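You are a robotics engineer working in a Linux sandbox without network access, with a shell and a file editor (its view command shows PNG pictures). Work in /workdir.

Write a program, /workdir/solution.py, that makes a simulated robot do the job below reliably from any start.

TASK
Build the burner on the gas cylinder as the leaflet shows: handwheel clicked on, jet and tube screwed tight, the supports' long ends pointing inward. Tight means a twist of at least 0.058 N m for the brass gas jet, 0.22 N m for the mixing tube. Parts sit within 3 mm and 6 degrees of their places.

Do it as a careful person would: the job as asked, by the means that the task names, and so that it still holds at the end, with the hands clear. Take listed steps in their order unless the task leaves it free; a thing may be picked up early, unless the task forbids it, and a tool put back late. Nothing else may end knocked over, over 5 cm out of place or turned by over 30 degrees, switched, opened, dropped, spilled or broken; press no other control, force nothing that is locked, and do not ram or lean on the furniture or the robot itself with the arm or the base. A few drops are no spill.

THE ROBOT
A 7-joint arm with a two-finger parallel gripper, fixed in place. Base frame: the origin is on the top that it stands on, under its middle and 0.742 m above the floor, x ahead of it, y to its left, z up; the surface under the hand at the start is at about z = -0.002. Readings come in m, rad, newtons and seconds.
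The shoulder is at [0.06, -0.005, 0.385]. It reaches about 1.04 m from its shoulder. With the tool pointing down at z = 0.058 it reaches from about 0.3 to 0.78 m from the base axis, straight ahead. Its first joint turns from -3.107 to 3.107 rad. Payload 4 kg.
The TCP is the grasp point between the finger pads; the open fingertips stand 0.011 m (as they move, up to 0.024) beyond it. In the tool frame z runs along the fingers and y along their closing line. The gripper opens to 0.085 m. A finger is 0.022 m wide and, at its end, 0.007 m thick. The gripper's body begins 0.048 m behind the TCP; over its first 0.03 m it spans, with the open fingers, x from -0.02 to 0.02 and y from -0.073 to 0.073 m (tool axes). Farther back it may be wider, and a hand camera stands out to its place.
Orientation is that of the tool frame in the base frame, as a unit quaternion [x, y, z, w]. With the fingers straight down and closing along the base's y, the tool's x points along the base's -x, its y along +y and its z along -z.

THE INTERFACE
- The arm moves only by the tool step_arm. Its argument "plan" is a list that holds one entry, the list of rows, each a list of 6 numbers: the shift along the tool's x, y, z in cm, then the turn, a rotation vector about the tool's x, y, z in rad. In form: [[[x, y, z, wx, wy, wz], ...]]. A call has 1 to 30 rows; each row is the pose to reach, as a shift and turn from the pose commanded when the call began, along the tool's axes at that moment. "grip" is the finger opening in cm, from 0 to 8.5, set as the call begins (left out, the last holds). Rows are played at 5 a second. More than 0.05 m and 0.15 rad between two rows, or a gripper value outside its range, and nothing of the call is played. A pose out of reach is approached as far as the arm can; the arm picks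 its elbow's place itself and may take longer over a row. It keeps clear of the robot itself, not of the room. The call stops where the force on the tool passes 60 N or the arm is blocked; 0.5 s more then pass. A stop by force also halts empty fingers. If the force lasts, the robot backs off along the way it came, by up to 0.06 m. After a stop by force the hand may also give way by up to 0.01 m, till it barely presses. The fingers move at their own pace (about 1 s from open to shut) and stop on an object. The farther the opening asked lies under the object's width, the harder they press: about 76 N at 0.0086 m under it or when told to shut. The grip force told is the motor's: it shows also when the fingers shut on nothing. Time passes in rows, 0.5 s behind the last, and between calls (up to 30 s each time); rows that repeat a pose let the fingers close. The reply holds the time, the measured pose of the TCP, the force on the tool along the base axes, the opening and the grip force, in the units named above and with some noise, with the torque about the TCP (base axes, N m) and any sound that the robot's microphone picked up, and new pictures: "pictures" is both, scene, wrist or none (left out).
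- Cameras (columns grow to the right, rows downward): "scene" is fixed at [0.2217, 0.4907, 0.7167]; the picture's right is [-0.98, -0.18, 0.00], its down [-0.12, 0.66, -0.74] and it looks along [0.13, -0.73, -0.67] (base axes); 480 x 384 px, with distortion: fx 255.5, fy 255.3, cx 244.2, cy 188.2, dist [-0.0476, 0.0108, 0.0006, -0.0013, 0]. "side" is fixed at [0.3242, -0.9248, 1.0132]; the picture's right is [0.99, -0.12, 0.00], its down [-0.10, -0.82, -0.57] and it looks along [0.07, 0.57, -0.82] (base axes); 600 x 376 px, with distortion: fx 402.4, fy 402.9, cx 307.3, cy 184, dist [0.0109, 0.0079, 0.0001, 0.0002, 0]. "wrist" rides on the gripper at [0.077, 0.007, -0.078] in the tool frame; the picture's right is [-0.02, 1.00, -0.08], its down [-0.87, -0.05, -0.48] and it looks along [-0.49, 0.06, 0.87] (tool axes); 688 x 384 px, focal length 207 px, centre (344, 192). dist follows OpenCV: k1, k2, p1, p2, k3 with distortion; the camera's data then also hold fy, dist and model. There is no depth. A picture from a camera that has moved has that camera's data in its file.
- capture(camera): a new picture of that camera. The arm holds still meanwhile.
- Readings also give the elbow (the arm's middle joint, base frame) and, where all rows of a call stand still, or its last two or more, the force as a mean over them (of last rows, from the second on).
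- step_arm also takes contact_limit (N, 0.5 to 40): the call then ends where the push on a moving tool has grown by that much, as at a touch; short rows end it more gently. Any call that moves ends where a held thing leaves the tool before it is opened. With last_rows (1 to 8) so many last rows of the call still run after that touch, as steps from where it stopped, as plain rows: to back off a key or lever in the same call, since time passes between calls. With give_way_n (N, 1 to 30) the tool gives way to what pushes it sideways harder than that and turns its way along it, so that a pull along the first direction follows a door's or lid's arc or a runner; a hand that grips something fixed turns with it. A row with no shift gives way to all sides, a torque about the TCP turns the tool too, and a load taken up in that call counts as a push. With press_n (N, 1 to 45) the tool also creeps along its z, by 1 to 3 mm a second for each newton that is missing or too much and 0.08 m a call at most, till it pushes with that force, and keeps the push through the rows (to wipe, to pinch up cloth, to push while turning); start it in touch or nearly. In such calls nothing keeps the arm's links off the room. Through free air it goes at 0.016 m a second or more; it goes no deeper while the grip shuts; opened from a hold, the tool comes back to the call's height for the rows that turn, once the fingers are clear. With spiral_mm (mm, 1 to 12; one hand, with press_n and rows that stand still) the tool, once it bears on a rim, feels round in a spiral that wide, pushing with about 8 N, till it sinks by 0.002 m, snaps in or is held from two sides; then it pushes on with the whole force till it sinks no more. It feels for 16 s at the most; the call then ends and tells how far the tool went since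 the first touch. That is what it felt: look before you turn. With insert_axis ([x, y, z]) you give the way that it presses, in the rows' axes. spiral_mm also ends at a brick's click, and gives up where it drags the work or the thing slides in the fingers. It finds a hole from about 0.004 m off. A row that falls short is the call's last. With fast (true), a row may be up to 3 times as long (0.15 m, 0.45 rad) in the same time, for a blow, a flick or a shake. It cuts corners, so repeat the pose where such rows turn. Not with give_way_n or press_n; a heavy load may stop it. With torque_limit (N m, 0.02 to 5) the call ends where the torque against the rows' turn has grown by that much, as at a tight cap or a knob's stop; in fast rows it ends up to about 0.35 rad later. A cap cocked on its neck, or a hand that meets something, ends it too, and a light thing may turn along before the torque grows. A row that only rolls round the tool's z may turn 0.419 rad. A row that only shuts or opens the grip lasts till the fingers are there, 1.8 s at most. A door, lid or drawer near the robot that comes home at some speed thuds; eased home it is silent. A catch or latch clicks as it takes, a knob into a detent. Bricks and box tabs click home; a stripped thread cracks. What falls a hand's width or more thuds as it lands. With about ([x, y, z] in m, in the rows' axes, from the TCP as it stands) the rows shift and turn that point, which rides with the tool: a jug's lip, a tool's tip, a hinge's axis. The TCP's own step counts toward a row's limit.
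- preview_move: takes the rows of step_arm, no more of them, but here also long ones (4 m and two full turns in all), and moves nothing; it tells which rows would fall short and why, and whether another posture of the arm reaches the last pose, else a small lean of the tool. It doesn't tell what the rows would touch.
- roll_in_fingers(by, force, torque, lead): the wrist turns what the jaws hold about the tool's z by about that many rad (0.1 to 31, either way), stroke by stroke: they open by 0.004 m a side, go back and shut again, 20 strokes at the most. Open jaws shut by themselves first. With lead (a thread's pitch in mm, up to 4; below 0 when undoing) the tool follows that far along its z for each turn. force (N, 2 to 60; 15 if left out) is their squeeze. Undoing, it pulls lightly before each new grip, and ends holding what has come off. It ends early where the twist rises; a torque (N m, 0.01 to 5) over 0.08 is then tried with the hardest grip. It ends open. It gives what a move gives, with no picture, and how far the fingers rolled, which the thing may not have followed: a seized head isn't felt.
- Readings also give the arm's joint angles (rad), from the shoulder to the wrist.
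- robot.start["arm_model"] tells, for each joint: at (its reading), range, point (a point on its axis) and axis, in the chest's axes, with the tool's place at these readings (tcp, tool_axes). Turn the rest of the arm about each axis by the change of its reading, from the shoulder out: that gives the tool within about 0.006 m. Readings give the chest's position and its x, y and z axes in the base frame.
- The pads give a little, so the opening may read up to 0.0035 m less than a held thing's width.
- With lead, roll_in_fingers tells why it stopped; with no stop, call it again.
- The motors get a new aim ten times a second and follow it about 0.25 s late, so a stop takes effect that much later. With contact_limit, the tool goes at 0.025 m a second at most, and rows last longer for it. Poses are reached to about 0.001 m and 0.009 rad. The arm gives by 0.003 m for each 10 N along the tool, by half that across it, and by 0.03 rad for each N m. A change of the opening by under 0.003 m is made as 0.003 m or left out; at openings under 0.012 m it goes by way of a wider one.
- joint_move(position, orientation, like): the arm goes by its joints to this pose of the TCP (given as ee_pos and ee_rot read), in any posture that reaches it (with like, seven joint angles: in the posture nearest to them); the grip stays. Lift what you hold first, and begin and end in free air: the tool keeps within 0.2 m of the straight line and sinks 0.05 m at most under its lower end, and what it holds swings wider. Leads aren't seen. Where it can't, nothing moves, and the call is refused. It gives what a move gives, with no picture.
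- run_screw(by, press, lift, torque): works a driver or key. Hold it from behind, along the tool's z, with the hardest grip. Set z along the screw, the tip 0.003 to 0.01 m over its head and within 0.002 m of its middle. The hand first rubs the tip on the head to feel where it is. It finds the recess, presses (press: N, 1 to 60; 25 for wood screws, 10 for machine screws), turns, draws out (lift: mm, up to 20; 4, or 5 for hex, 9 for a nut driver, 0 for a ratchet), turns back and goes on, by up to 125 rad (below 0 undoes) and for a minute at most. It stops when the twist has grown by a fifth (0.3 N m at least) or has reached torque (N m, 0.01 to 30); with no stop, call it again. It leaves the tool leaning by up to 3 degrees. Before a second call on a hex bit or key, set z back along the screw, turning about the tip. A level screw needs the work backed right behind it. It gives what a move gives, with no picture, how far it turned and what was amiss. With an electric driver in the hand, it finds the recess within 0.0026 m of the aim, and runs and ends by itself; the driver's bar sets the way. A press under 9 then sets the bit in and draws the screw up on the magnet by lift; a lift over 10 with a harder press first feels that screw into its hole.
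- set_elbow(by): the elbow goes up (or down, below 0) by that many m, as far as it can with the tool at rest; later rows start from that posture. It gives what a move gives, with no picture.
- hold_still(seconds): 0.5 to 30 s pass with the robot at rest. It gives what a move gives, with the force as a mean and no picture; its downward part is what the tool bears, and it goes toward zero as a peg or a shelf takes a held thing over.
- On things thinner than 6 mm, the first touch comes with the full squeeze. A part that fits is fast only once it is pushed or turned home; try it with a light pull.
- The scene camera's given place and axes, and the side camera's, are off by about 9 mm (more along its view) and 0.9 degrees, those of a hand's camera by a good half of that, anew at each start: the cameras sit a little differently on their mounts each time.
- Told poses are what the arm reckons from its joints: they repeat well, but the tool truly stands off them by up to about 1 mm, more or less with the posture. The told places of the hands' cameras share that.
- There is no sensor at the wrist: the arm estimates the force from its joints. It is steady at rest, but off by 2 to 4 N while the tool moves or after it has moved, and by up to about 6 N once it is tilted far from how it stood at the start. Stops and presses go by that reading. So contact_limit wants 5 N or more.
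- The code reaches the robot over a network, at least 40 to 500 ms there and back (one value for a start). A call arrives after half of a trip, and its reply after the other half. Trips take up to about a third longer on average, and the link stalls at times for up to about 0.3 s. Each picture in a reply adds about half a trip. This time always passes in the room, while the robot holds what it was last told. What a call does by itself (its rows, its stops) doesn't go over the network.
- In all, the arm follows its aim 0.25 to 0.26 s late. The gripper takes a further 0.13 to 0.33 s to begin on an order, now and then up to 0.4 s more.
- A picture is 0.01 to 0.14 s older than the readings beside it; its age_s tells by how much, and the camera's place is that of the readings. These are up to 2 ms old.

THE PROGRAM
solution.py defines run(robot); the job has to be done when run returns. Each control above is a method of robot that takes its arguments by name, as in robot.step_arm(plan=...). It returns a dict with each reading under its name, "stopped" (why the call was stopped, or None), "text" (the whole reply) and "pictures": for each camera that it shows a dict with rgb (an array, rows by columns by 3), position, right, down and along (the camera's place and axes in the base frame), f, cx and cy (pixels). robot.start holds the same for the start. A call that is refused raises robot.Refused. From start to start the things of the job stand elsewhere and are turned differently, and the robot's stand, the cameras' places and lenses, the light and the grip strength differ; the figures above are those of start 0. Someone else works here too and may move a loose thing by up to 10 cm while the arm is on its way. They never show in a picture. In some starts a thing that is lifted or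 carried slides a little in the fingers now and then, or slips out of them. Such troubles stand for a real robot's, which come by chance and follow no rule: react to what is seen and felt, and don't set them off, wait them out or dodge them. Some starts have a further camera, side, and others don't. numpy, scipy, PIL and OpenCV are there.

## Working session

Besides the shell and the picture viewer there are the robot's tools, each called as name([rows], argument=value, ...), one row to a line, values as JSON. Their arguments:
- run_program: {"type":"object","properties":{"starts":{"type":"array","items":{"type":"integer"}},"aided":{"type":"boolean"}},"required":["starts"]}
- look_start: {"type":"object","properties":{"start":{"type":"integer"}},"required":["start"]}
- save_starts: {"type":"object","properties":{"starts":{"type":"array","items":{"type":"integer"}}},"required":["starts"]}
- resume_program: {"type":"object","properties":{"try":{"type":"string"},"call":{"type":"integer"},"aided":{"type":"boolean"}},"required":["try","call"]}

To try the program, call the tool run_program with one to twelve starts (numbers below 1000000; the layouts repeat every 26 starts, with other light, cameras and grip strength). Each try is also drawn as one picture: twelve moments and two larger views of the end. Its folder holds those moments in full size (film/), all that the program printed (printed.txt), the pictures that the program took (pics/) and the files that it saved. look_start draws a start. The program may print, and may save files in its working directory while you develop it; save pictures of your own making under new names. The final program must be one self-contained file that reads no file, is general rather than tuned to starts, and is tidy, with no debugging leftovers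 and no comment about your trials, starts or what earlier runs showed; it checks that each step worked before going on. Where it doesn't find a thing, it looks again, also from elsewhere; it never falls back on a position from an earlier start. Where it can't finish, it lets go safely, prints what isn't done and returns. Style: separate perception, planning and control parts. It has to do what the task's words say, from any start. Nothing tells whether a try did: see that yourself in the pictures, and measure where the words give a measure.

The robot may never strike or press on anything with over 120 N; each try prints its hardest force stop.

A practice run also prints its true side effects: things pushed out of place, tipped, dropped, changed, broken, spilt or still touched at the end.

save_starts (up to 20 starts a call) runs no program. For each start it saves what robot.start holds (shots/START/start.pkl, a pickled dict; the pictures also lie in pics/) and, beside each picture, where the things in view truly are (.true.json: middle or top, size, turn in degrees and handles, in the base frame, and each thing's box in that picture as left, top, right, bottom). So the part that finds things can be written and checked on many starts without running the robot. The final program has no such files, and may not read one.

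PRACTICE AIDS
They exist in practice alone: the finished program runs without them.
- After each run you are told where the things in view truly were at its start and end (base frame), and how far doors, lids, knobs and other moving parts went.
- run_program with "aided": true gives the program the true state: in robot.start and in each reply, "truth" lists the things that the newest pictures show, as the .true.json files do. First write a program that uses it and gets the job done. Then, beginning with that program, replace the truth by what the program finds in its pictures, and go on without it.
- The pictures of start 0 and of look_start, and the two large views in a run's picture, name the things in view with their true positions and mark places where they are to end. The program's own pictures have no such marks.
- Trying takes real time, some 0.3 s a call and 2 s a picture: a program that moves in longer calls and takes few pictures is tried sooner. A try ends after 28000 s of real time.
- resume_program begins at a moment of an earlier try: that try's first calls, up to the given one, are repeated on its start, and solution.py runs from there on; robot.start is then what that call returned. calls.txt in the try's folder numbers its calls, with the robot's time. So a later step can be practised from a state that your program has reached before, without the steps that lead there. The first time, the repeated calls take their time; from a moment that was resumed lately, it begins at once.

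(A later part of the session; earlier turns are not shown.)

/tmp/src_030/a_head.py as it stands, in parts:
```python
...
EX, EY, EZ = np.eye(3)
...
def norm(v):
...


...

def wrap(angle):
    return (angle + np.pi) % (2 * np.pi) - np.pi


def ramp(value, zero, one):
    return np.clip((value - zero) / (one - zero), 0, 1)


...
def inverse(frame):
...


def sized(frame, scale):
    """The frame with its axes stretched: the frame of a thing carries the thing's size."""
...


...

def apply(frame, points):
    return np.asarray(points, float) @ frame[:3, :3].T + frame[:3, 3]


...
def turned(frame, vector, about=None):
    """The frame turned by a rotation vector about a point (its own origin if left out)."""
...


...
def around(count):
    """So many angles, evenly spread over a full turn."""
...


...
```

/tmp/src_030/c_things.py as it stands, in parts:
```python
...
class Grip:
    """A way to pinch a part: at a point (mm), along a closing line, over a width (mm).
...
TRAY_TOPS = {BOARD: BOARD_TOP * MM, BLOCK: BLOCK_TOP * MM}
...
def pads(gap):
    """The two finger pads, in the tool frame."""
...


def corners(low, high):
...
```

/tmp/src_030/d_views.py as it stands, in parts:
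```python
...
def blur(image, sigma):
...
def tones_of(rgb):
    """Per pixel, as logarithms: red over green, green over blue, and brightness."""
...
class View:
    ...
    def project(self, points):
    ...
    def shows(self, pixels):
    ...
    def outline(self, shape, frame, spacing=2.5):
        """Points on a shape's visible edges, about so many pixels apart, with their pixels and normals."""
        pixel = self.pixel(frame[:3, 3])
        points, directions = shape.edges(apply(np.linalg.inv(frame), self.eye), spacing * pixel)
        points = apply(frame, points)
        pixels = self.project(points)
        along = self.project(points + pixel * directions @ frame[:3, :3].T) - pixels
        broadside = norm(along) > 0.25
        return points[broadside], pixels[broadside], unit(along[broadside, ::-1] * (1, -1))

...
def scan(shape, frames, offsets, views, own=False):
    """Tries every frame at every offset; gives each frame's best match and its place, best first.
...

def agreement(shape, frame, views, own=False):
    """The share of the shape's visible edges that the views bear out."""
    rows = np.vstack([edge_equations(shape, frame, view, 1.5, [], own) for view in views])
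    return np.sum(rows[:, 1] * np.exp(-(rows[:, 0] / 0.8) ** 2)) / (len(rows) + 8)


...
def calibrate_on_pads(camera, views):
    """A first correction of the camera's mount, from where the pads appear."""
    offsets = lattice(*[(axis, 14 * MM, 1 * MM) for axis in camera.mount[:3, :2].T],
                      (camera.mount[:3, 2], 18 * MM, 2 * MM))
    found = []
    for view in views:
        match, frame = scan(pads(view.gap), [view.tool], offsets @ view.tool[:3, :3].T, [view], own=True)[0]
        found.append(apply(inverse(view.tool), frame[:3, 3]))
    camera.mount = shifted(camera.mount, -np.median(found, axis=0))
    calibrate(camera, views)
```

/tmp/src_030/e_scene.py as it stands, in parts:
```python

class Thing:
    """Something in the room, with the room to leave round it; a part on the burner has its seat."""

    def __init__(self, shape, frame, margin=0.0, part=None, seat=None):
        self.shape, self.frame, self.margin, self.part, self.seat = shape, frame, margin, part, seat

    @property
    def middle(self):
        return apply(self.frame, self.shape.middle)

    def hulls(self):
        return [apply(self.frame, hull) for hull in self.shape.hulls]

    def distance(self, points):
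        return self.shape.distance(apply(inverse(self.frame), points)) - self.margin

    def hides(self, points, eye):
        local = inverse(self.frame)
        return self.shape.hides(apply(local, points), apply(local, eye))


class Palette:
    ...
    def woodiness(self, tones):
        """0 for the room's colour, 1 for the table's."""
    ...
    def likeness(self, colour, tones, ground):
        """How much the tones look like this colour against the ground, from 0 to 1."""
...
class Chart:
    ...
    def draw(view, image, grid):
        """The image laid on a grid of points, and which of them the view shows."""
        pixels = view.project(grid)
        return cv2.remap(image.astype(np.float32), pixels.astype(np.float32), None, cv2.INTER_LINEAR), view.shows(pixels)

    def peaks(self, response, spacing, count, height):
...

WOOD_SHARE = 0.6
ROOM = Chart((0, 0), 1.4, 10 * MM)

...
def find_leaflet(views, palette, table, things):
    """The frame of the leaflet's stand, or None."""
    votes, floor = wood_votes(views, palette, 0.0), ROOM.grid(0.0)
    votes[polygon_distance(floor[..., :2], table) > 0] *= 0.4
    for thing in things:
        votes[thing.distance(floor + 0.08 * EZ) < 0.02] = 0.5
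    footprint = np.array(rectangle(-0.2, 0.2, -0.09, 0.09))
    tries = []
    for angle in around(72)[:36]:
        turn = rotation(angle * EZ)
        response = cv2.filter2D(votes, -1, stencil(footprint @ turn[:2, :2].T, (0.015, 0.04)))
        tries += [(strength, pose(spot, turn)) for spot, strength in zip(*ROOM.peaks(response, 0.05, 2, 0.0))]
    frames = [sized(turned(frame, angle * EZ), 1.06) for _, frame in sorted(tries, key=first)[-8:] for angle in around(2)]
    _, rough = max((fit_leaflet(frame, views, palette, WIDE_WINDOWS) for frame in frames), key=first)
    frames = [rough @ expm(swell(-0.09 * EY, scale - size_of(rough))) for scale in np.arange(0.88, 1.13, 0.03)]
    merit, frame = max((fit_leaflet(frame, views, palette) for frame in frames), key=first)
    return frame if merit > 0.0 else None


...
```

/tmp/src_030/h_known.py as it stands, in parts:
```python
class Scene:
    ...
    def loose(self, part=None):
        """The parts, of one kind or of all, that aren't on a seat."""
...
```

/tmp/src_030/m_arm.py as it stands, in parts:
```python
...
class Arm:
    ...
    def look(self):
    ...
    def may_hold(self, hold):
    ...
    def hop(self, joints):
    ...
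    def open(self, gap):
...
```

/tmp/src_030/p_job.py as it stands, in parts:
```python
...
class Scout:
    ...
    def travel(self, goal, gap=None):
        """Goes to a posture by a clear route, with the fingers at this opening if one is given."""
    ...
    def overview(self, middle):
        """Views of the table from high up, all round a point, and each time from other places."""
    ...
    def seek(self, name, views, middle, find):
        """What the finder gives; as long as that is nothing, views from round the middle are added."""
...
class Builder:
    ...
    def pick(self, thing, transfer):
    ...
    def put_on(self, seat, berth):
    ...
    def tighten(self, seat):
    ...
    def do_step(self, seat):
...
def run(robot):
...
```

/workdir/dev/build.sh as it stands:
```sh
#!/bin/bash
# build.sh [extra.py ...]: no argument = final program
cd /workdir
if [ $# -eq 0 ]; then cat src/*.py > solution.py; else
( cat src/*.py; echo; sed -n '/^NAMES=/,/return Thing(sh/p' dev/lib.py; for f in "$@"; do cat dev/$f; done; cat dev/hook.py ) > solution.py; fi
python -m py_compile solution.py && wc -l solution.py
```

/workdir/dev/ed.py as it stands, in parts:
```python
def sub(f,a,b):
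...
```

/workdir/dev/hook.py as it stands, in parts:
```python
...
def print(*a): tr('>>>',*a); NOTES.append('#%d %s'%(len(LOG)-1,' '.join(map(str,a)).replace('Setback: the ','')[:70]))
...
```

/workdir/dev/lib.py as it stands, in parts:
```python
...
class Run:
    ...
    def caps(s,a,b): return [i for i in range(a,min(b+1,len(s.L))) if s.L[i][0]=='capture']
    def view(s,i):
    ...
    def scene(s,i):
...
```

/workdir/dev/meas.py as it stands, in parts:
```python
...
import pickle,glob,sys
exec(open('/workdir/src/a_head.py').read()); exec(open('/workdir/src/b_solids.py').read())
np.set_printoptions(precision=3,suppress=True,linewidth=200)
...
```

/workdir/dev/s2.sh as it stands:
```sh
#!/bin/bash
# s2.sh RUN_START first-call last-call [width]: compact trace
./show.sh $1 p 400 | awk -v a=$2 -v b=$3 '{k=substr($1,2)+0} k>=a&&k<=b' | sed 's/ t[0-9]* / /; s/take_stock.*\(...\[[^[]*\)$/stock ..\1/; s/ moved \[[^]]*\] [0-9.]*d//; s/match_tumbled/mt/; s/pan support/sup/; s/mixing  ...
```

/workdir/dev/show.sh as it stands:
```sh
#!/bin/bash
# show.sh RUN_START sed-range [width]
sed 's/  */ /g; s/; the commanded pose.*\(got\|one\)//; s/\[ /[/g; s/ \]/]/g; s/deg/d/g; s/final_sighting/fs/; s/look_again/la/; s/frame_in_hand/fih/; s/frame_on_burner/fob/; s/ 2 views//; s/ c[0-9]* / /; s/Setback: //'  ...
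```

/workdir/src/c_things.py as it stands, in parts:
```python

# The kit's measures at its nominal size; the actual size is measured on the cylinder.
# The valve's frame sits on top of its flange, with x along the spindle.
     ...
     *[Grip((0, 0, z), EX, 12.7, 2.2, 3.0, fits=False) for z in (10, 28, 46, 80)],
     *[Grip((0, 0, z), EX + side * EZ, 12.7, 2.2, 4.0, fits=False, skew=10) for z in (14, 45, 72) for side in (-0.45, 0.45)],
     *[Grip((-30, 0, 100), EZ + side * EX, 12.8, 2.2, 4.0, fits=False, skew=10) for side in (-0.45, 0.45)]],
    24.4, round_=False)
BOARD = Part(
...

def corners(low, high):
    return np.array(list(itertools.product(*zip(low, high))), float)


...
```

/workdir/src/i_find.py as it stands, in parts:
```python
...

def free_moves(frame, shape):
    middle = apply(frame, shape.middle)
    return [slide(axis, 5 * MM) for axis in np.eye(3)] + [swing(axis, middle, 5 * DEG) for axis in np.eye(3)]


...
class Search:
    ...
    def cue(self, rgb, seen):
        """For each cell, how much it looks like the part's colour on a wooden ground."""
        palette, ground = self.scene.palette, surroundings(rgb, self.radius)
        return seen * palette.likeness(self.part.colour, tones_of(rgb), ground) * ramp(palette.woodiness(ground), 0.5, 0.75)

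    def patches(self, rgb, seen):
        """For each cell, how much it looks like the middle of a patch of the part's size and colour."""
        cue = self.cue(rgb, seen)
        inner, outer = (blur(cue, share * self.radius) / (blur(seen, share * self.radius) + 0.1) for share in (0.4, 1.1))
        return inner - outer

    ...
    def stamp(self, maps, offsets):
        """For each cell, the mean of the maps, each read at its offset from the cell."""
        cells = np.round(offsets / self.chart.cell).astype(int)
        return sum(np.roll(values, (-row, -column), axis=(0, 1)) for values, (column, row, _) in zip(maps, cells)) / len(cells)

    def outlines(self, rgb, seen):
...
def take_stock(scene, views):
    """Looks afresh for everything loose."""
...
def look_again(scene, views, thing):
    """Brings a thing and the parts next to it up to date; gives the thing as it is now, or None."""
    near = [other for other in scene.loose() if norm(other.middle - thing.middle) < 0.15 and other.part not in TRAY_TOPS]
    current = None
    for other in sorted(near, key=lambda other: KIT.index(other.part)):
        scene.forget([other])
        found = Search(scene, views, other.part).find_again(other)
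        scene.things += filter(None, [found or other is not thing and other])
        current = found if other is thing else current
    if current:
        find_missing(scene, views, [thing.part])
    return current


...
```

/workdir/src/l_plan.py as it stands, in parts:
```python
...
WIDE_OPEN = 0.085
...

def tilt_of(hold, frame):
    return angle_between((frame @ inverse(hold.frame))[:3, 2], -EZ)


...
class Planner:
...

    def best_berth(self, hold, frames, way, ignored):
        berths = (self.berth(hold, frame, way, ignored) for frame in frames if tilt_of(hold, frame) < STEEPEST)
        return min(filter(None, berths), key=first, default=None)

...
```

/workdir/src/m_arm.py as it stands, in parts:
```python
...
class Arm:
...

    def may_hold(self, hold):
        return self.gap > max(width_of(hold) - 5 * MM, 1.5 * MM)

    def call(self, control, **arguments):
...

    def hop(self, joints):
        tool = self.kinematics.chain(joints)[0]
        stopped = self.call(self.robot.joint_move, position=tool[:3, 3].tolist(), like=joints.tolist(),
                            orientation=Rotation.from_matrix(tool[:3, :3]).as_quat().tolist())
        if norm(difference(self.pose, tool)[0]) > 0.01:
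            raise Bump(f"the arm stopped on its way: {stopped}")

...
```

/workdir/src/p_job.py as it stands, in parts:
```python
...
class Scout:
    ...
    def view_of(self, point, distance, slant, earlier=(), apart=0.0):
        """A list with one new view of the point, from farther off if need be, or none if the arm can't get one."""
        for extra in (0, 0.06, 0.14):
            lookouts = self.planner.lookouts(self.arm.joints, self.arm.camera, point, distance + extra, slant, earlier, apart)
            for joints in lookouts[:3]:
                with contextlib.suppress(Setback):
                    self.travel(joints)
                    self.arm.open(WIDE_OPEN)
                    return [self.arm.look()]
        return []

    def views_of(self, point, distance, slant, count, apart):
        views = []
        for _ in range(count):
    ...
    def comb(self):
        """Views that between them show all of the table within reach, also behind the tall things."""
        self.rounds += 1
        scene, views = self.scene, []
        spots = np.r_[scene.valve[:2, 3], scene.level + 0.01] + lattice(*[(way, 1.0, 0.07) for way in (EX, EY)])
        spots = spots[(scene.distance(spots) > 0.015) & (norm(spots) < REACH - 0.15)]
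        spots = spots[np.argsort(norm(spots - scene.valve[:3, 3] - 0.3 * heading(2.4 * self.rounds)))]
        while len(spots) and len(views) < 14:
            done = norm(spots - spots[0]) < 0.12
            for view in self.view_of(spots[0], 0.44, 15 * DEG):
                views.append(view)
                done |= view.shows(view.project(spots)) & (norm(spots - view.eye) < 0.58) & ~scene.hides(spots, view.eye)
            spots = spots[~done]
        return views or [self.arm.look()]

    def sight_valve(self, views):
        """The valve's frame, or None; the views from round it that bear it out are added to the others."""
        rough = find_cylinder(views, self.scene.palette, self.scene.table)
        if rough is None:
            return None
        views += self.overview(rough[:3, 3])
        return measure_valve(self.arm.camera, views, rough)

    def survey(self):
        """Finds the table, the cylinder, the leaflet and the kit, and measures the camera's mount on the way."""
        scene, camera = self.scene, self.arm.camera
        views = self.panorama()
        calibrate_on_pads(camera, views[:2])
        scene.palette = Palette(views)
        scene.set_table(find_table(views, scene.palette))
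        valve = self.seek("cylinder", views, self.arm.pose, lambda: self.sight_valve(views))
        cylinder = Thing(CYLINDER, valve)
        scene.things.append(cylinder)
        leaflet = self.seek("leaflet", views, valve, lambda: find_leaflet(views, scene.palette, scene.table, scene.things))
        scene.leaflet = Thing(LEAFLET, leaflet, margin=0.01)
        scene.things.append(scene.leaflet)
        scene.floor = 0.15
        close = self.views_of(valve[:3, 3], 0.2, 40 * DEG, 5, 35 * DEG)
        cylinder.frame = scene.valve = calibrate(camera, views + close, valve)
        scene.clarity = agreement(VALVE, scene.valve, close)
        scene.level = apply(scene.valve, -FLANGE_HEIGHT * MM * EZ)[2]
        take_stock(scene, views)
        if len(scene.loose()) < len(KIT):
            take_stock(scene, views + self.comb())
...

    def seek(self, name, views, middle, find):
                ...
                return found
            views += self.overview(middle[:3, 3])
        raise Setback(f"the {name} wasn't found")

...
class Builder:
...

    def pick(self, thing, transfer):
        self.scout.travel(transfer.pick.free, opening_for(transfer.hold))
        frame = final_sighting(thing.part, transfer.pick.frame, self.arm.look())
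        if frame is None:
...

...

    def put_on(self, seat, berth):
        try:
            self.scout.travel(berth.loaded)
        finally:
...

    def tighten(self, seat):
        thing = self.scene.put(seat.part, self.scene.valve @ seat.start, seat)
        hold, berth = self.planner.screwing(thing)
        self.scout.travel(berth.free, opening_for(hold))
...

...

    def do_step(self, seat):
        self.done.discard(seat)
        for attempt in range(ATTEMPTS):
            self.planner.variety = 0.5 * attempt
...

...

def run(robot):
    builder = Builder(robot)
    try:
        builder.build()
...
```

View /workdir/dev/v.png

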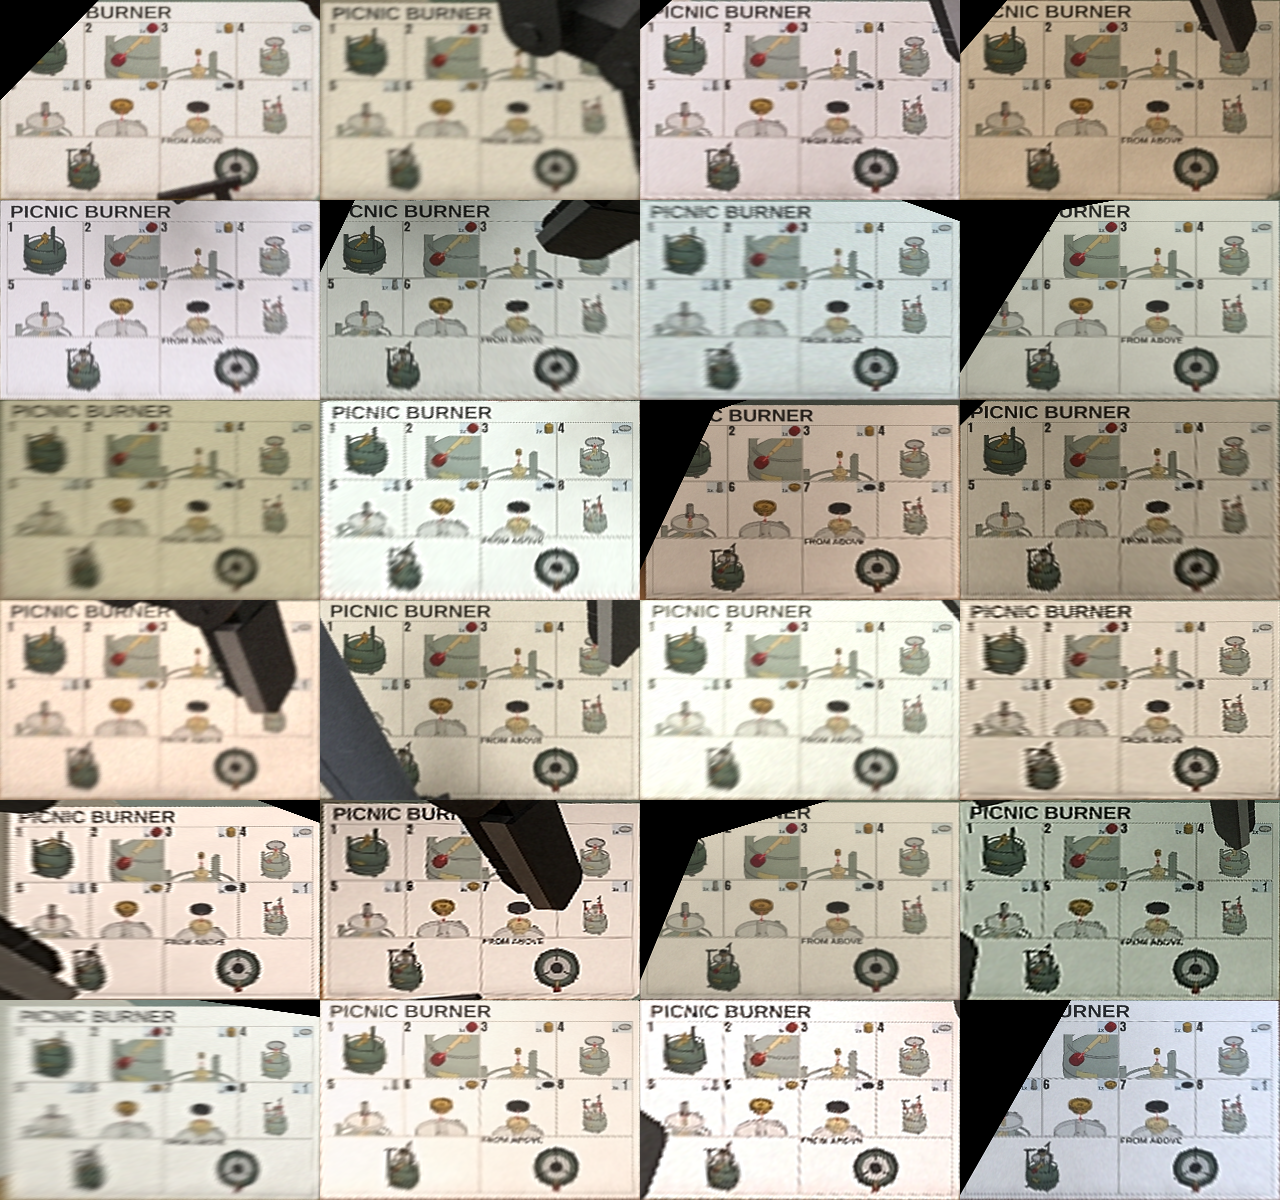

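```bash
cd /workdir/dev; grep -ln "wrap(" *.py | head -3; python - <<'E'
from ed import *
sub('src/a_head.py','''def wrap(angle):
    return (angle + np.pi) % (2 * np.pi) - np.pi


''','')
sub('src/a_head.py','''def ramp(value, zero, one):
''','''def ramp(value, zero, one):
    """How far the value is on the way from zero to one, kept between 0 and 1."""
''')
sub('src/a_head.py','''def apply(frame, points):
''','''def apply(frame, points):
    """The points that are given in the frame, as seen from outside it."""
''')
sub('src/c_things.py','''     *[Grip((0, 0, z), EX + side * EZ, 12.7, 2.2, 4.0, fits=False, skew=10) for z in (14, 45, 72) for side in (-0.45, 0.45)],
''','''     *[Grip((0, 0, z), EX + side * EZ, 12.7, 2.2, 4.0, fits=False, skew=10)
       for z in (14, 45, 72) for side in (-0.45, 0.45)],
''')
sub('src/c_things.py',"# The kit's measures at its nominal size; the actual size is measured on the cylinder.","# The kit's measures (mm) at its nominal size; the actual size is measured on the cylinder.")
sub('src/c_things.py','''def corners(low, high):
''','''def corners(low, high):
    """The eight corners of a box."""
''')
sub('src/d_views.py','''        match, frame = scan(pads(''','''        _, frame = scan(pads(''')
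sub('src/d_views.py','''def agreement(shape, frame, views, own=False):''','''def agreement(shape, frame, views):''')
sub('src/d_views.py','''view, 1.5, [], own) for''','''view, 1.5, []) for''')
sub('src/d_views.py','apply(np.linalg.inv(frame), self.eye)','apply(inverse(frame), self.eye)')
sub('src/e_scene.py','''        return cv2.remap(image.astype(np.float32), pixels.astype(np.float32), None, cv2.INTER_LINEAR), view.shows(pixels)
''','''        drawn = cv2.remap(image.astype(np.float32), pixels.astype(np.float32), None, cv2.INTER_LINEAR)
        return drawn, view.shows(pixels)
''')
sub('src/e_scene.py','''    frames = [sized(turned(frame, angle * EZ), 1.06) for _, frame in sorted(tries, key=first)[-8:] for angle in around(2)]
''','''    likeliest = sorted(tries, key=first)[-8:]
    frames = [sized(turned(frame, angle * EZ), 1.06) for _, frame in likeliest for angle in around(2)]
''')
sub('src/e_scene.py','''WOOD_SHARE = 0.6
ROOM =''','''ROOM =''')
sub('src/e_scene.py','''class Thing:
''','''WOOD_SHARE = 0.6  # the woodiness from which a colour counts as the table's


class Thing:
''')
sub('src/i_find.py','''        return seen * palette.likeness(self.part.colour, tones_of(rgb), ground) * ramp(palette.woodiness(ground), 0.5, 0.75)
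''','''        on_wood = seen * ramp(palette.woodiness(ground), 0.5, 0.75)
        return on_wood * palette.likeness(self.part.colour, tones_of(rgb), ground)
''')
sub('src/i_find.py','''        inner, outer = (blur(cue, share * self.radius) / (blur(seen, share * self.radius) + 0.1) for share in (0.4, 1.1))
''','''        inner, outer = (blur(cue, size) / (blur(seen, size) + 0.1) for size in (0.4 * self.radius, 1.1 * self.radius))
''')
sub('src/i_find.py','''        cells = np.round(offsets / self.chart.cell).astype(int)
        return sum(np.roll(values, (-row, -column), axis=(0, 1)) for values, (column, row, _) in zip(maps, cells)) / len(cells)
''','''        cells = np.round(offsets[:, :2] / self.chart.cell).astype(int)
        return sum(np.roll(values, -cell, axis=(1, 0)) for values, cell in zip(maps, cells)) / len(cells)
''')
sub('src/i_find.py','''    near = [other for other in scene.loose() if norm(other.middle - thing.middle) < 0.15 and other.part not in TRAY_TOPS]
''','''    near = [other for other in scene.loose()
            if norm(other.middle - thing.middle) < 0.15 and other.part not in TRAY_TOPS]
''')
sub('src/i_find.py','''def free_moves(frame, shape):
''','''def free_moves(frame, shape):
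    """The freedoms of a thing that may lie in any way."""
''')
sub('src/l_plan.py','''def tilt_of(hold, frame):
''','''def tilt_of(hold, frame):
    """How far the hand leans when it holds the part like this in that frame."""
''')
sub('src/l_plan.py','''    def best_berth(self, hold, frames, way, ignored):
''','''    def best_berth(self, hold, frames, way, ignored):
        """The cheapest berth for the part in one of the frames, or None."""
''')
sub('src/m_arm.py','''    def hop(self, joints):
''','''    def hop(self, joints):
        """Goes to a posture in one move by the joints."""
''')
sub('src/m_arm.py','''    def may_hold(self, hold):
''','''    def may_hold(self, hold):
        """Whether the fingers are far enough apart for the part to be between them."""
''')
sub('src/p_job.py','''        for extra in (0, 0.06, 0.14):
            lookouts = self.planner.lookouts(self.arm.joints, self.arm.camera, point, distance + extra, slant, earlier, apart)
            for joints in lookouts[:3]:
                with contextlib.suppress(Setback):
                    self.travel(joints)
                    self.arm.open(WIDE_OPEN)
                    return [self.arm.look()]
        return []

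    def views_of(self, point, distance, slant, count, apart):
''','''        arm = self.arm
        for extra in (0, 0.06, 0.14):
            lookouts = self.planner.lookouts(arm.joints, arm.camera, point, distance + extra, slant, earlier, apart)
            for joints in lookouts[:3]:
                with contextlib.suppress(Setback):
                    self.travel(joints)
                    arm.open(WIDE_OPEN)
                    return [arm.look()]
        return []

    def views_of(self, point, distance, slant, count, apart):
        """Up to so many views of the point, from directions at least this angle apart."""
''')
sub('src/p_job.py','''                done |= view.shows(view.project(spots)) & (norm(spots - view.eye) < 0.58) & ~scene.hides(spots, view.eye)
''','''                near = view.shows(view.project(spots)) & (norm(spots - view.eye) < 0.58)
                done |= near & ~scene.hides(spots, view.eye)
''')
sub('src/p_job.py','''        leaflet = self.seek("leaflet", views, valve, lambda: find_leaflet(views, scene.palette, scene.table, scene.things))
''','''        leaflet = self.seek("leaflet", views, valve,
                            lambda: find_leaflet(views, scene.palette, scene.table, scene.things))
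''')
sub('src/p_job.py','''            views += self.overview(middle[:3, 3])
''','''            views.extend(self.overview(middle[:3, 3]))
''')
sub('src/p_job.py','''        views += self.overview(rough[:3, 3])
''','''        views.extend(self.overview(rough[:3, 3]))
''')
sub('src/p_job.py','''    def pick(self, thing, transfer):
''','''    def pick(self, thing, transfer):
        """Goes to the thing, makes sure that it still lies there, and takes it."""
''')
sub('src/p_job.py','''    def put_on(self, seat, berth):
''','''    def put_on(self, seat, berth):
        """Carries the held part to its seat, sees how it lies in the fingers, and slides it on."""
''')
sub('src/p_job.py','''    def tighten(self, seat):
''','''    def tighten(self, seat):
        """Screws down the part that stands on this seat's thread."""
''')
sub('src/p_job.py','''    def do_step(self, seat):
''','''    def do_step(self, seat):
        """Tries a step of the leaflet until its part is seen in its place."""
''')
sub('src/p_job.py','''def run(robot):
''','''def run(robot):
    """Builds the burner, or says what isn't done; either way the hand ends empty and clear of the work."""
''')
E
awk 'length>120{print FILENAME":"FNR": "length}' ../src/*.py; ./build.sh; cat > t84.py <<'E'
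from lib import *
R=Run('030_120'); k=R.keys[0]; sc=R.scene(k); old=[(t.part.name,t.middle) for t in sc.loose()]
V=[R.view(i) for i in R.caps(2,k)][:10]; take_stock(sc,V)
for t in sc.loose(): print(t.part.name,min(norm(t.middle-m) for n,m in old if n==t.part.name).round(4),end='; ')
E
python t84.py
```

```text
t18.py
t25.py
t6.py
2312 solution.py
wind shield 0.0; slotted block 0.0; pan support 0.0; pan support 0.0; pan support 0.0; parts board 0.0; handwheel 0.0; burner cap 0.0; burner head 0.0; mixing tube 0.0; gas jet 0.0; 
```

```bash
cd /workdir/dev; ./build.sh none.py
```

```text
2398 solution.py
```

run_program(starts=[128,129,130,131,132,133,134,135,136,137,138,139], aided=false)

```text
start 128: the program ran to its end; ended at 1447 s after 474 calls; force stops 0; side effects: none; picture: runs/031_start128/film.png
truly, at the start (base frame, m): wind shield middle [0.566, -0.438, 0.011], turned -173.0 degrees; brass burner head middle [0.764, -0.47, 0.012], turned -47.0 degrees; black burner cap middle [0.655, -0.291, 0.007], turned -154.0 degrees; pan support middle [0.318, -0.165, 0.065], turned -52.0 degrees; pan support middle [0.364, -0.129, 0.065], turned -52.0 degrees; pan support middle [0.411, -0.093, 0.065], turned -52.0 degrees; red handwheel middle [0.458, -0.576, 0.026], turned 140.0 degrees; brass gas jet middle [0.715, -0.53, 0.005], turned -11.0 degrees; mixing tube middle [0.363, -0.506, 0.024], turned -61.0 degrees
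truly, at the end (base frame, m): wind shield middle [0.475, -0.266, 0.198], turned -171.0 degrees; brass burner head middle [0.475, -0.266, 0.242], turned 31.0 degrees; black burner cap middle [0.475, -0.265, 0.258], turned -153.0 degrees; pan support middle [0.414, -0.233, 0.225], turned 151.0 degrees; pan support middle [0.476, -0.337, 0.225], turned -89.0 degrees; pan support middle [0.535, -0.23, 0.225], turned 31.0 degrees; red handwheel middle [0.38, -0.323, 0.163], turned -59.0 degrees; brass gas jet middle [0.475, -0.266, 0.21], turned -146.0 degrees; mixing tube middle [0.475, -0.266, 0.215], turned 9.0 degrees
t1447 c357 #240 burner head didn't go home.; #317 pan support isn't in the fingers.; #351 pan support didn't go home.; #473 The burner is built. 4

start 129: the program ran to its end; ended at 1182 s after 377 calls; force stops 0; side effects: none; picture: runs/031_start129/film.png
truly, at the start (base frame, m): wind shield middle [0.599, -0.343, 0.01], turned 162.0 degrees; brass burner head middle [0.879, -0.385, 0.011], turned -19.0 degrees; black burner cap middle [0.739, -0.501, 0.006], turned -146.0 degrees; pan support middle [0.27, -0.04, 0.062], turned -19.0 degrees; pan support middle [0.288, 0.013, 0.062], turned -19.0 degrees; pan support middle [0.306, 0.067, 0.062], turned -19.0 degrees; red handwheel middle [0.432, -0.56, 0.024], turned 106.0 degrees; brass gas jet middle [0.581, -0.513, 0.005], turned 132.0 degrees; mixing tube middle [0.366, -0.387, 0.011], turned -37.0 degrees; parts board middle [0.425, -0.506, 0.01], turned -56.0 degrees
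truly, at the end (base frame, m): wind shield middle [0.428, -0.196, 0.19], turned 169.0 degrees; brass burner head middle [0.428, -0.196, 0.233], turned -161.0 degrees; black burner cap middle [0.428, -0.196, 0.248], turned 85.0 degrees; pan support middle [0.362, -0.186, 0.216], turned 172.0 degrees; pan support middle [0.47, -0.143, 0.216], turned 52.0 degrees; pan support middle [0.453, -0.258, 0.216], turned -68.0 degrees; red handwheel middle [0.363, -0.279, 0.157], turned -38.0 degrees; brass gas jet middle [0.429, -0.196, 0.202], turned 97.0 degrees; mixing tube middle [0.429, -0.196, 0.207], turned 117.0 degrees; parts board middle [0.425, -0.506, 0.01], turned -56.0 degrees
t1182 c207 #376 The burner is built. 1

start 130: the program ran to its end; ended at 1034 s after 353 calls; force stops 0; side effects: none; picture: runs/031_start130/film.png
truly, at the start (base frame, m): wind shield middle [0.615, -0.287, 0.011], turned -41.0 degrees; brass burner head middle [0.506, -0.12, 0.012], turned 146.0 degrees; black burner cap middle [0.39, -0.586, 0.007], turned 8.0 degrees; pan support middle [0.281, -0.108, 0.064], turned -42.0 degrees; pan support middle [0.32, -0.065, 0.064], turned -42.0 degrees; pan support middle [0.359, -0.022, 0.064], turned -42.0 degrees; red handwheel middle [0.351, -0.469, 0.026], turned 151.0 degrees; brass gas jet middle [0.559, -0.481, 0.005], turned 48.0 degrees; mixing tube middle [0.671, -0.494, 0.012], turned -152.0 degrees
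truly, at the end (base frame, m): wind shield middle [0.383, -0.217, 0.195], turned -52.0 degrees; brass burner head middle [0.383, -0.217, 0.238], turned 62.0 degrees; black burner cap middle [0.383, -0.218, 0.254], turned 27.0 degrees; pan support middle [0.321, -0.187, 0.221], turned 155.0 degrees; pan support middle [0.44, -0.177, 0.222], turned 35.0 degrees; pan support middle [0.389, -0.285, 0.221], turned -85.0 degrees; red handwheel middle [0.294, -0.278, 0.161], turned -55.0 degrees; brass gas jet middle [0.383, -0.216, 0.206], turned 127.0 degrees; mixing tube middle [0.383, -0.216, 0.212], turned -42.0 degrees
t1034 c231 #352 The burner is built. 1

start 131: the program ran to its end; ended at 1144 s after 344 calls; force stops 0; side effects: none; picture: runs/031_start131/film.png
truly, at the start (base frame, m): wind shield middle [0.328, 0.254, 0.011], turned -52.0 degrees; brass burner head middle [0.361, -0.1, 0.012], turned -51.0 degrees; black burner cap middle [0.502, -0.103, 0.007], turned 29.0 degrees; pan support middle [0.554, 0.493, 0.063], turned -142.0 degrees; pan support middle [0.589, 0.449, 0.063], turned -142.0 degrees; pan support middle [0.623, 0.405, 0.063], turned -142.0 degrees; red handwheel middle [0.369, 0.007, 0.025], turned 62.0 degrees; brass gas jet middle [0.494, -0.032, 0.006], turned -113.0 degrees; mixing tube middle [0.471, 0.309, 0.012], turned 9.0 degrees; parts board middle [0.381, 0.057, 0.011], turned -119.0 degrees
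truly, at the end (base frame, m): wind shield middle [0.515, 0.162, 0.188], turned -179.0 degrees; brass burner head middle [0.514, 0.162, 0.23], turned -16.0 degrees; black burner cap middle [0.515, 0.162, 0.246], turned 67.0 degrees; pan support middle [0.521, 0.228, 0.214], turned 83.0 degrees; pan support middle [0.567, 0.123, 0.214], turned -37.0 degrees; pan support middle [0.453, 0.136, 0.214], turned -157.0 degrees; red handwheel middle [0.43, 0.225, 0.156], turned -127.0 degrees; mixing tube middle [0.514, 0.162, 0.205], turned -21.0 degrees; parts board middle [0.381, 0.057, 0.011], turned -119.0 degrees
t1144 c216 #343 The burner is built. 1

start 132: the program ran to its end; ended at 972 s after 322 calls; force stops 0; side effects: none; picture: runs/031_start132/film.png
truly, at the start (base frame, m): wind shield middle [0.31, 0.019, 0.005], turned 3.0 degrees; brass burner head middle [0.176, -0.327, 0.006], turned -17.0 degrees; black burner cap middle [0.205, -0.189, 0.0], turned 91.0 degrees; pan support middle [0.41, -0.669, 0.059], turned 92.0 degrees; pan support middle [0.351, -0.671, 0.059], turned 92.0 degrees; pan support middle [0.293, -0.673, 0.059], turned 92.0 degrees; red handwheel middle [0.548, -0.248, 0.019], turned -83.0 degrees; brass gas jet middle [0.445, -0.298, -0.001], turned 33.0 degrees; mixing tube middle [0.486, -0.119, 0.006], turned -125.0 degrees
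truly, at the end (base frame, m): wind shield middle [0.31, -0.412, 0.19], turned -74.0 degrees; brass burner head middle [0.31, -0.411, 0.234], turned 71.0 degrees; black burner cap middle [0.31, -0.411, 0.251], turned 73.0 degrees; pan support middle [0.24, -0.407, 0.217], turned 177.0 degrees; pan support middle [0.347, -0.352, 0.217], turned 57.0 degrees; pan support middle [0.342, -0.472, 0.217], turned -63.0 degrees; red handwheel middle [0.419, -0.416, 0.156], turned 87.0 degrees; brass gas jet middle [0.31, -0.411, 0.202], turned -170.0 degrees; mixing tube middle [0.31, -0.411, 0.208], turned -129.0 degrees
t972 c208 #321 The burner is built. 1

start 133: the program ran to its end; ended at 1057 s after 349 calls; force stops 0; side effects: none; picture: runs/031_start133/film.png
truly, at the start (base frame, m): wind shield middle [0.373, 0.484, 0.006], turned 163.0 degrees; brass burner head middle [0.56, 0.317, 0.007], turned 143.0 degrees; black burner cap middle [0.643, 0.518, 0.001], turned -140.0 degrees; pan support middle [-0.005, 0.292, 0.061], turned -11.0 degrees; pan support middle [0.006, 0.35, 0.061], turned -11.0 degrees; pan support middle [0.017, 0.409, 0.061], turned -11.0 degrees; red handwheel middle [0.467, 0.218, 0.021], turned 166.0 degrees; brass gas jet middle [0.589, 0.194, 0.0], turned -146.0 degrees; mixing tube middle [0.629, 0.375, 0.007], turned 18.0 degrees
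truly, at the end (base frame, m): wind shield middle [0.236, 0.299, 0.194], turned -166.0 degrees; brass burner head middle [0.236, 0.298, 0.239], turned 176.0 degrees; black burner cap middle [0.235, 0.298, 0.255], turned 12.0 degrees; pan support middle [0.176, 0.26, 0.222], turned -147.0 degrees; pan support middle [0.233, 0.369, 0.221], turned 92.0 degrees; pan support middle [0.299, 0.265, 0.222], turned -27.0 degrees; red handwheel middle [0.24, 0.187, 0.159], turned 2.0 degrees; brass gas jet middle [0.236, 0.298, 0.206], turned 97.0 degrees; mixing tube middle [0.236, 0.298, 0.211], turned -42.0 degrees
t1057 c209 #75 fingers shut to 0 mm, which isn't the width of the gas jet.; #348 The burner is built. 2

start 134: the program ran to its end; ended at 1438 s after 441 calls; force stops 0; side effects: none; picture: runs/031_start134/film.png
truly, at the start (base frame, m): wind shield middle [0.652, 0.013, 0.007], turned -122.0 degrees; brass burner head middle [0.486, -0.259, 0.008], turned -165.0 degrees; black burner cap middle [0.903, -0.166, 0.003], turned -14.0 degrees; pan support middle [0.288, -0.008, 0.059], turned -35.0 degrees; pan support middle [0.32, 0.038, 0.059], turned -35.0 degrees; pan support middle [0.352, 0.084, 0.059], turned -35.0 degrees; red handwheel middle [0.446, -0.391, 0.022], turned 117.0 degrees; brass gas jet middle [0.406, -0.408, 0.002], turned -2.0 degrees; mixing tube middle [0.279, -0.205, 0.008], turned -34.0 degrees; parts board middle [0.437, -0.342, 0.007], turned -67.0 degrees
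truly, at the end (base frame, m): wind shield middle [0.446, -0.118, 0.185], turned -153.0 degrees; brass burner head middle [0.446, -0.118, 0.227], turned -118.0 degrees; black burner cap middle [0.446, -0.119, 0.243], turned -146.0 degrees; pan support middle [0.379, -0.117, 0.211], turned 179.0 degrees; pan support middle [0.479, -0.061, 0.211], turned 59.0 degrees; pan support middle [0.478, -0.177, 0.211], turned -61.0 degrees; red handwheel middle [0.392, -0.209, 0.152], turned 149.0 degrees; brass gas jet middle [0.445, -0.119, 0.197], turned -69.0 degrees; mixing tube middle [0.445, -0.119, 0.202], turned -99.0 degrees; parts board middle [0.437, -0.341, 0.007], turned -67.0 degrees
t1438 c417 #44 handwheel isn't in the fingers.; #283 burner head isn't in the fingers.; #440 The burner is built. 3

start 135: the program ran to its end; ended at 1720 s after 515 calls; force stops 0; side effects: none; picture: runs/031_start135/film.png
truly, at the start (base frame, m): wind shield middle [0.674, -0.575, 0.007], turned 135.0 degrees; brass burner head middle [0.389, -0.639, 0.008], turned -44.0 degrees; black burner cap middle [0.655, -0.332, 0.002], turned -42.0 degrees; pan support middle [0.219, -0.17, 0.062], turned -61.0 degrees; pan support middle [0.271, -0.141, 0.062], turned -61.0 degrees; pan support middle [0.323, -0.112, 0.062], turned -61.0 degrees; red handwheel middle [0.584, -0.509, 0.022], turned 129.0 degrees; brass gas jet middle [0.744, -0.463, 0.001], turned 46.0 degrees; mixing tube middle [0.565, -0.308, 0.008], turned -103.0 degrees; leaflet middle [0.465, 0.018, 0.131], turned -58.0 degrees
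truly, at the end (base frame, m): wind shield middle [0.431, -0.337, 0.195], turned 163.0 degrees; brass burner head middle [0.432, -0.337, 0.24], turned -34.0 degrees; black burner cap middle [0.433, -0.338, 0.256], turned -59.0 degrees; pan support middle [0.365, -0.314, 0.223], turned 161.0 degrees; pan support middle [0.446, -0.406, 0.223], turned -79.0 degrees; pan support middle [0.486, -0.291, 0.223], turned 41.0 degrees; red handwheel middle [0.348, -0.41, 0.161], turned -49.0 degrees; brass gas jet middle [0.432, -0.337, 0.208], turned 38.0 degrees; mixing tube middle [0.432, -0.337, 0.213], turned -25.0 degrees; leaflet middle [0.465, 0.018, 0.131], turned -58.0 degrees
t1720 c359 #171 mixing tube isn't in the fingers.; #188 mixing tube isn't in the fingers.; #376 pan support isn't in the fingers.; #514 The burner is built. 5

start 136: the program ran to its end; ended at 1049 s after 351 calls; force stops 0; side effects: none; picture: runs/031_start136/film.png
truly, at the start (base frame, m): wind shield middle [0.431, 0.55, 0.005], turned -42.0 degrees; brass burner head middle [0.782, 0.312, 0.006], turned 169.0 degrees; black burner cap middle [0.497, -0.048, 0.0], turned 104.0 degrees; pan support middle [0.188, 0.14, 0.056], turned -10.0 degrees; pan support middle [0.198, 0.196, 0.056], turned -10.0 degrees; pan support middle [0.208, 0.251, 0.056], turned -10.0 degrees; red handwheel middle [0.636, 0.27, 0.019], turned 179.0 degrees; brass gas jet middle [0.671, 0.014, -0.001], turned 150.0 degrees; mixing tube middle [0.803, 0.419, 0.005], turned 170.0 degrees; leaflet middle [0.099, 0.49, 0.135], turned -1.0 degrees
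truly, at the end (base frame, m): wind shield middle [0.381, 0.278, 0.182], turned -71.0 degrees; brass burner head middle [0.382, 0.278, 0.224], turned -40.0 degrees; black burner cap middle [0.382, 0.279, 0.239], turned 119.0 degrees; pan support middle [0.324, 0.244, 0.208], turned -149.0 degrees; pan support middle [0.381, 0.345, 0.208], turned 91.0 degrees; pan support middle [0.44, 0.246, 0.208], turned -29.0 degrees; red handwheel middle [0.383, 0.173, 0.149], turned 1.0 degrees; brass gas jet middle [0.382, 0.278, 0.193], turned 122.0 degrees; mixing tube middle [0.382, 0.278, 0.198], turned -124.0 degrees; leaflet middle [0.099, 0.49, 0.135], turned -1.0 degrees
t1048 c197 #350 The burner is built. 1

start 137: the program ran to its end; ended at 1271 s after 368 calls; force stops 0; side effects: none; picture: runs/031_start137/film.png
truly, at the start (base frame, m): wind shield middle [0.225, -0.251, 0.004], turned 101.0 degrees; brass burner head middle [0.387, -0.309, 0.005], turned -60.0 degrees; black burner cap middle [0.315, -0.014, 0.0], turned -80.0 degrees; pan support middle [0.505, -0.708, 0.056], turned 56.0 degrees; pan support middle [0.458, -0.677, 0.056], turned 56.0 degrees; pan support middle [0.412, -0.646, 0.056], turned 56.0 degrees; red handwheel middle [0.407, -0.105, 0.018], turned -50.0 degrees; brass gas jet middle [0.52, -0.257, -0.001], turned 135.0 degrees; mixing tube middle [0.491, -0.38, 0.005], turned 55.0 degrees; leaflet middle [0.066, -0.663, 0.123], turned 72.0 degrees
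truly, at the end (base frame, m): wind shield middle [0.337, -0.427, 0.181], turned 106.0 degrees; brass burner head middle [0.336, -0.427, 0.222], turned -163.0 degrees; black burner cap middle [0.336, -0.426, 0.238], turned -138.0 degrees; pan support middle [0.37, -0.483, 0.206], turned -58.0 degrees; pan support middle [0.27, -0.428, 0.206], turned -178.0 degrees; pan support middle [0.367, -0.368, 0.206], turned 62.0 degrees; red handwheel middle [0.441, -0.422, 0.148], turned 92.0 degrees; brass gas jet middle [0.336, -0.426, 0.192], turned -28.0 degrees; mixing tube middle [0.336, -0.426, 0.197], turned 81.0 degrees; leaflet middle [0.066, -0.663, 0.123], turned 72.0 degrees
t1271 c288 #140 mixing tube isn't where it was.; #367 The burner is built. 2

start 138: the simulator could not run this start; take another

start 139: the program ran to its end; ended at 1123 s after 345 calls; force stops 0; side effects: none; picture: runs/031_start139/film.png
truly, at the start (base frame, m): wind shield middle [0.31, 0.06, 0.009], turned 163.0 degrees; brass burner head middle [0.373, 0.216, 0.01], turned -61.0 degrees; black burner cap middle [0.109, 0.267, 0.004], turned 99.0 degrees; pan support middle [0.597, -0.355, 0.063], turned 105.0 degrees; pan support middle [0.54, -0.37, 0.063], turned 105.0 degrees; pan support middle [0.484, -0.385, 0.063], turned 105.0 degrees; red handwheel middle [0.563, 0.186, 0.024], turned -115.0 degrees; brass gas jet middle [0.483, -0.048, 0.003], turned -179.0 degrees; mixing tube middle [0.235, 0.284, 0.01], turned 1.0 degrees
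truly, at the end (base frame, m): wind shield middle [0.377, -0.121, 0.193], turned 70.0 degrees; brass burner head middle [0.376, -0.121, 0.237], turned -109.0 degrees; black burner cap middle [0.375, -0.121, 0.253], turned 21.0 degrees; pan support middle [0.423, -0.172, 0.22], turned -48.0 degrees; pan support middle [0.309, -0.135, 0.22], turned -168.0 degrees; pan support middle [0.398, -0.055, 0.22], turned 72.0 degrees; red handwheel middle [0.483, -0.098, 0.159], turned 102.0 degrees; brass gas jet middle [0.376, -0.121, 0.205], turned 123.0 degrees; mixing tube middle [0.376, -0.121, 0.21], turned -164.0 degrees; slotted block middle [0.538, -0.36, 0.016], turned 105.0 degrees
t1122 c328 #345 The burner is built. 1
```

```bash
cd /workdir/dev; ./s2.sh 031_128 218 262 170; echo; ./s2.sh 031_128 312 385 170; echo; ./s2.sh 031_133 60 90 150;  ./s2.sh 031_134 36 95 150
```

```text
#218 fs ag 0.56 [-0.2 -0.7 -0.] 0.0d
#225 fih gap 54.5 ag 0.21>0.58 [-10.1 0.6 9.2] 26.8d was
#228 stopped in row 4: TOUCH [-0.8, -1.8, -2.0]
#229 the tool went since the first touch: [-0.0024, 0.0048, 0.0006] [-1.1, -3.0, 3.2]
#229 press 8 N at [473.1 -276.4 290.6]
#230 insert False at [-2.8 5.2 21.1] 0.4d F [-0.5, -3.2, 2.0]
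#232 fih gap 54.0 ag 0.17>0.20 [0.3 -0. 0.7] 0.0d was
#237 stopped in row 5: TOUCH [-2.3, 2.3, -2.9]
#238 the tool went since the first touch: [0.0, 0.0013, -0.0003] [-6.5, 1.5, 4.6]
#238 press 8 N at [476. -270.8 277.]
#239 insert False at [-0. 1.1 15.8] 1.9d F [-6.4, 1.4, 4.4]
#240 >>> head didn't go home.
#244 stopped in row 3: TOUCH [-1.0, 0.1, -3.4]
#253 la head ag 0.59 at [0.3 -0.381 0.013]
#253 pick head grip 0 0.3 0.0 [0, 0]
#256 fs ag 0.65 [0.3 0.4 -0.1] 0.0d

#313 fs ag 0.54 [-1.3 1. -0.7] 0.0d
#317 stopped in row 6: the held thing left the tool [-0.8, -0.7, -2.8]
#317 >>> sup isn't in the fingers.
#323 la sup ag 0.44 at [0.412 -0.091 0.065]
#323 pick sup grip 0 0.2 0.2 [6, 9]
#326 fs ag 0.50 [-1.3 1.5 -0.6] 0.0d
#334 fih gap 6.0 ag 0.21>0.66 [-8.2 -0.3 6.3] 7.5d was
#339 stopped in row 8: TOUCH [-1.4, 0.3, -1.3]
#340 the tool went since the first touch: [0.0049, 0.0073, -0.0021] [-0.7, 0.0, 3.3]
#340 press 8 N at [480.8 -349.3 305.4]
#341 insert False at [3.9 7. 20.6] 0.3d F [-0.8, 0.1, 3.2]
#343 fih gap 6.0 ag 0.26>0.68 [-8.6 -0.3 6.4] 8.1d was
#348 stopped in row 8: TOUCH [0.0, 0.0, -2.4]
#349 the tool went since the first touch: [-0.0015, 0.0069, -0.0639] [-1.4, -2.0, -0.7]
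#349 press 8 N at [474.5 -349.7 243.5]
#350 insert False at [0.5 13.5 -39.1] 6.5d F [-0.5, -1.7, -4.1]
#351 >>> sup didn't go home.
#354 REFUSED joint_move it found no way there; nothing moved
#369 la sup ag 0.61 at [0.317 -0.165 0.065]
#369 pick sup grip 0 0.6 0.3 [6, 9]
#373 fs ag 0.62 [0.3 -0.3 0.1] 0.0d
#381 fih gap 6.0 ag 0.10>0.52 [-0.2 -0.2 -0.7] 0.4d was

#62 fob wheel ag 0.61 [0. -0.1 0.5] 1.1d
#62 do_step ===== wheel
#67 la jet ag 0.66 at [0.589 0.195 -0.001]
#67 pick jet grip 0 2.0 1.8 [45, 45]
#71 fs ag 0.65 [0. -0.1 0.] 0.0d
#75 >>> fingers shut to 0 mm, which isn't the width of the jet.
#83 mt jet r0.01 z-0.00 merit 0.03/0.69 at [0.59 0.207 0.002]
#83 la jet ag 0.64 at [0.539 0.11 -0.001]
#87 la jet ag 0.66 at [0.539 0.11 -0.001]
#87 pick jet grip 0 2.1 1.9 [45, 45]
#36 la wheel ag 0.72 at [0.447 -0.39 0.022]
#36 pick wheel grip 0 0.3 0.1 [1, 0]
#39 fs ag 0.69 [-0. 0.1 -0.] 0.0d
#44 joint_move heard: thud | the held thing left the tool [1.9, -0.6, -0.5]
#44 >>> wheel isn't in the fingers.
#50 fob wheel NONE
#88 stock ..jet[0.41 -0.41]
#95 mt wheel r0.02 z0.01 merit 0.07/0.73 at [0.37 -0.243 0.018]
#95 la wheel ag 0.58 at [0.33 -0.306 0.007]
#95 pick wheel grip 0 2.8 1.2 [54, 36]
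```

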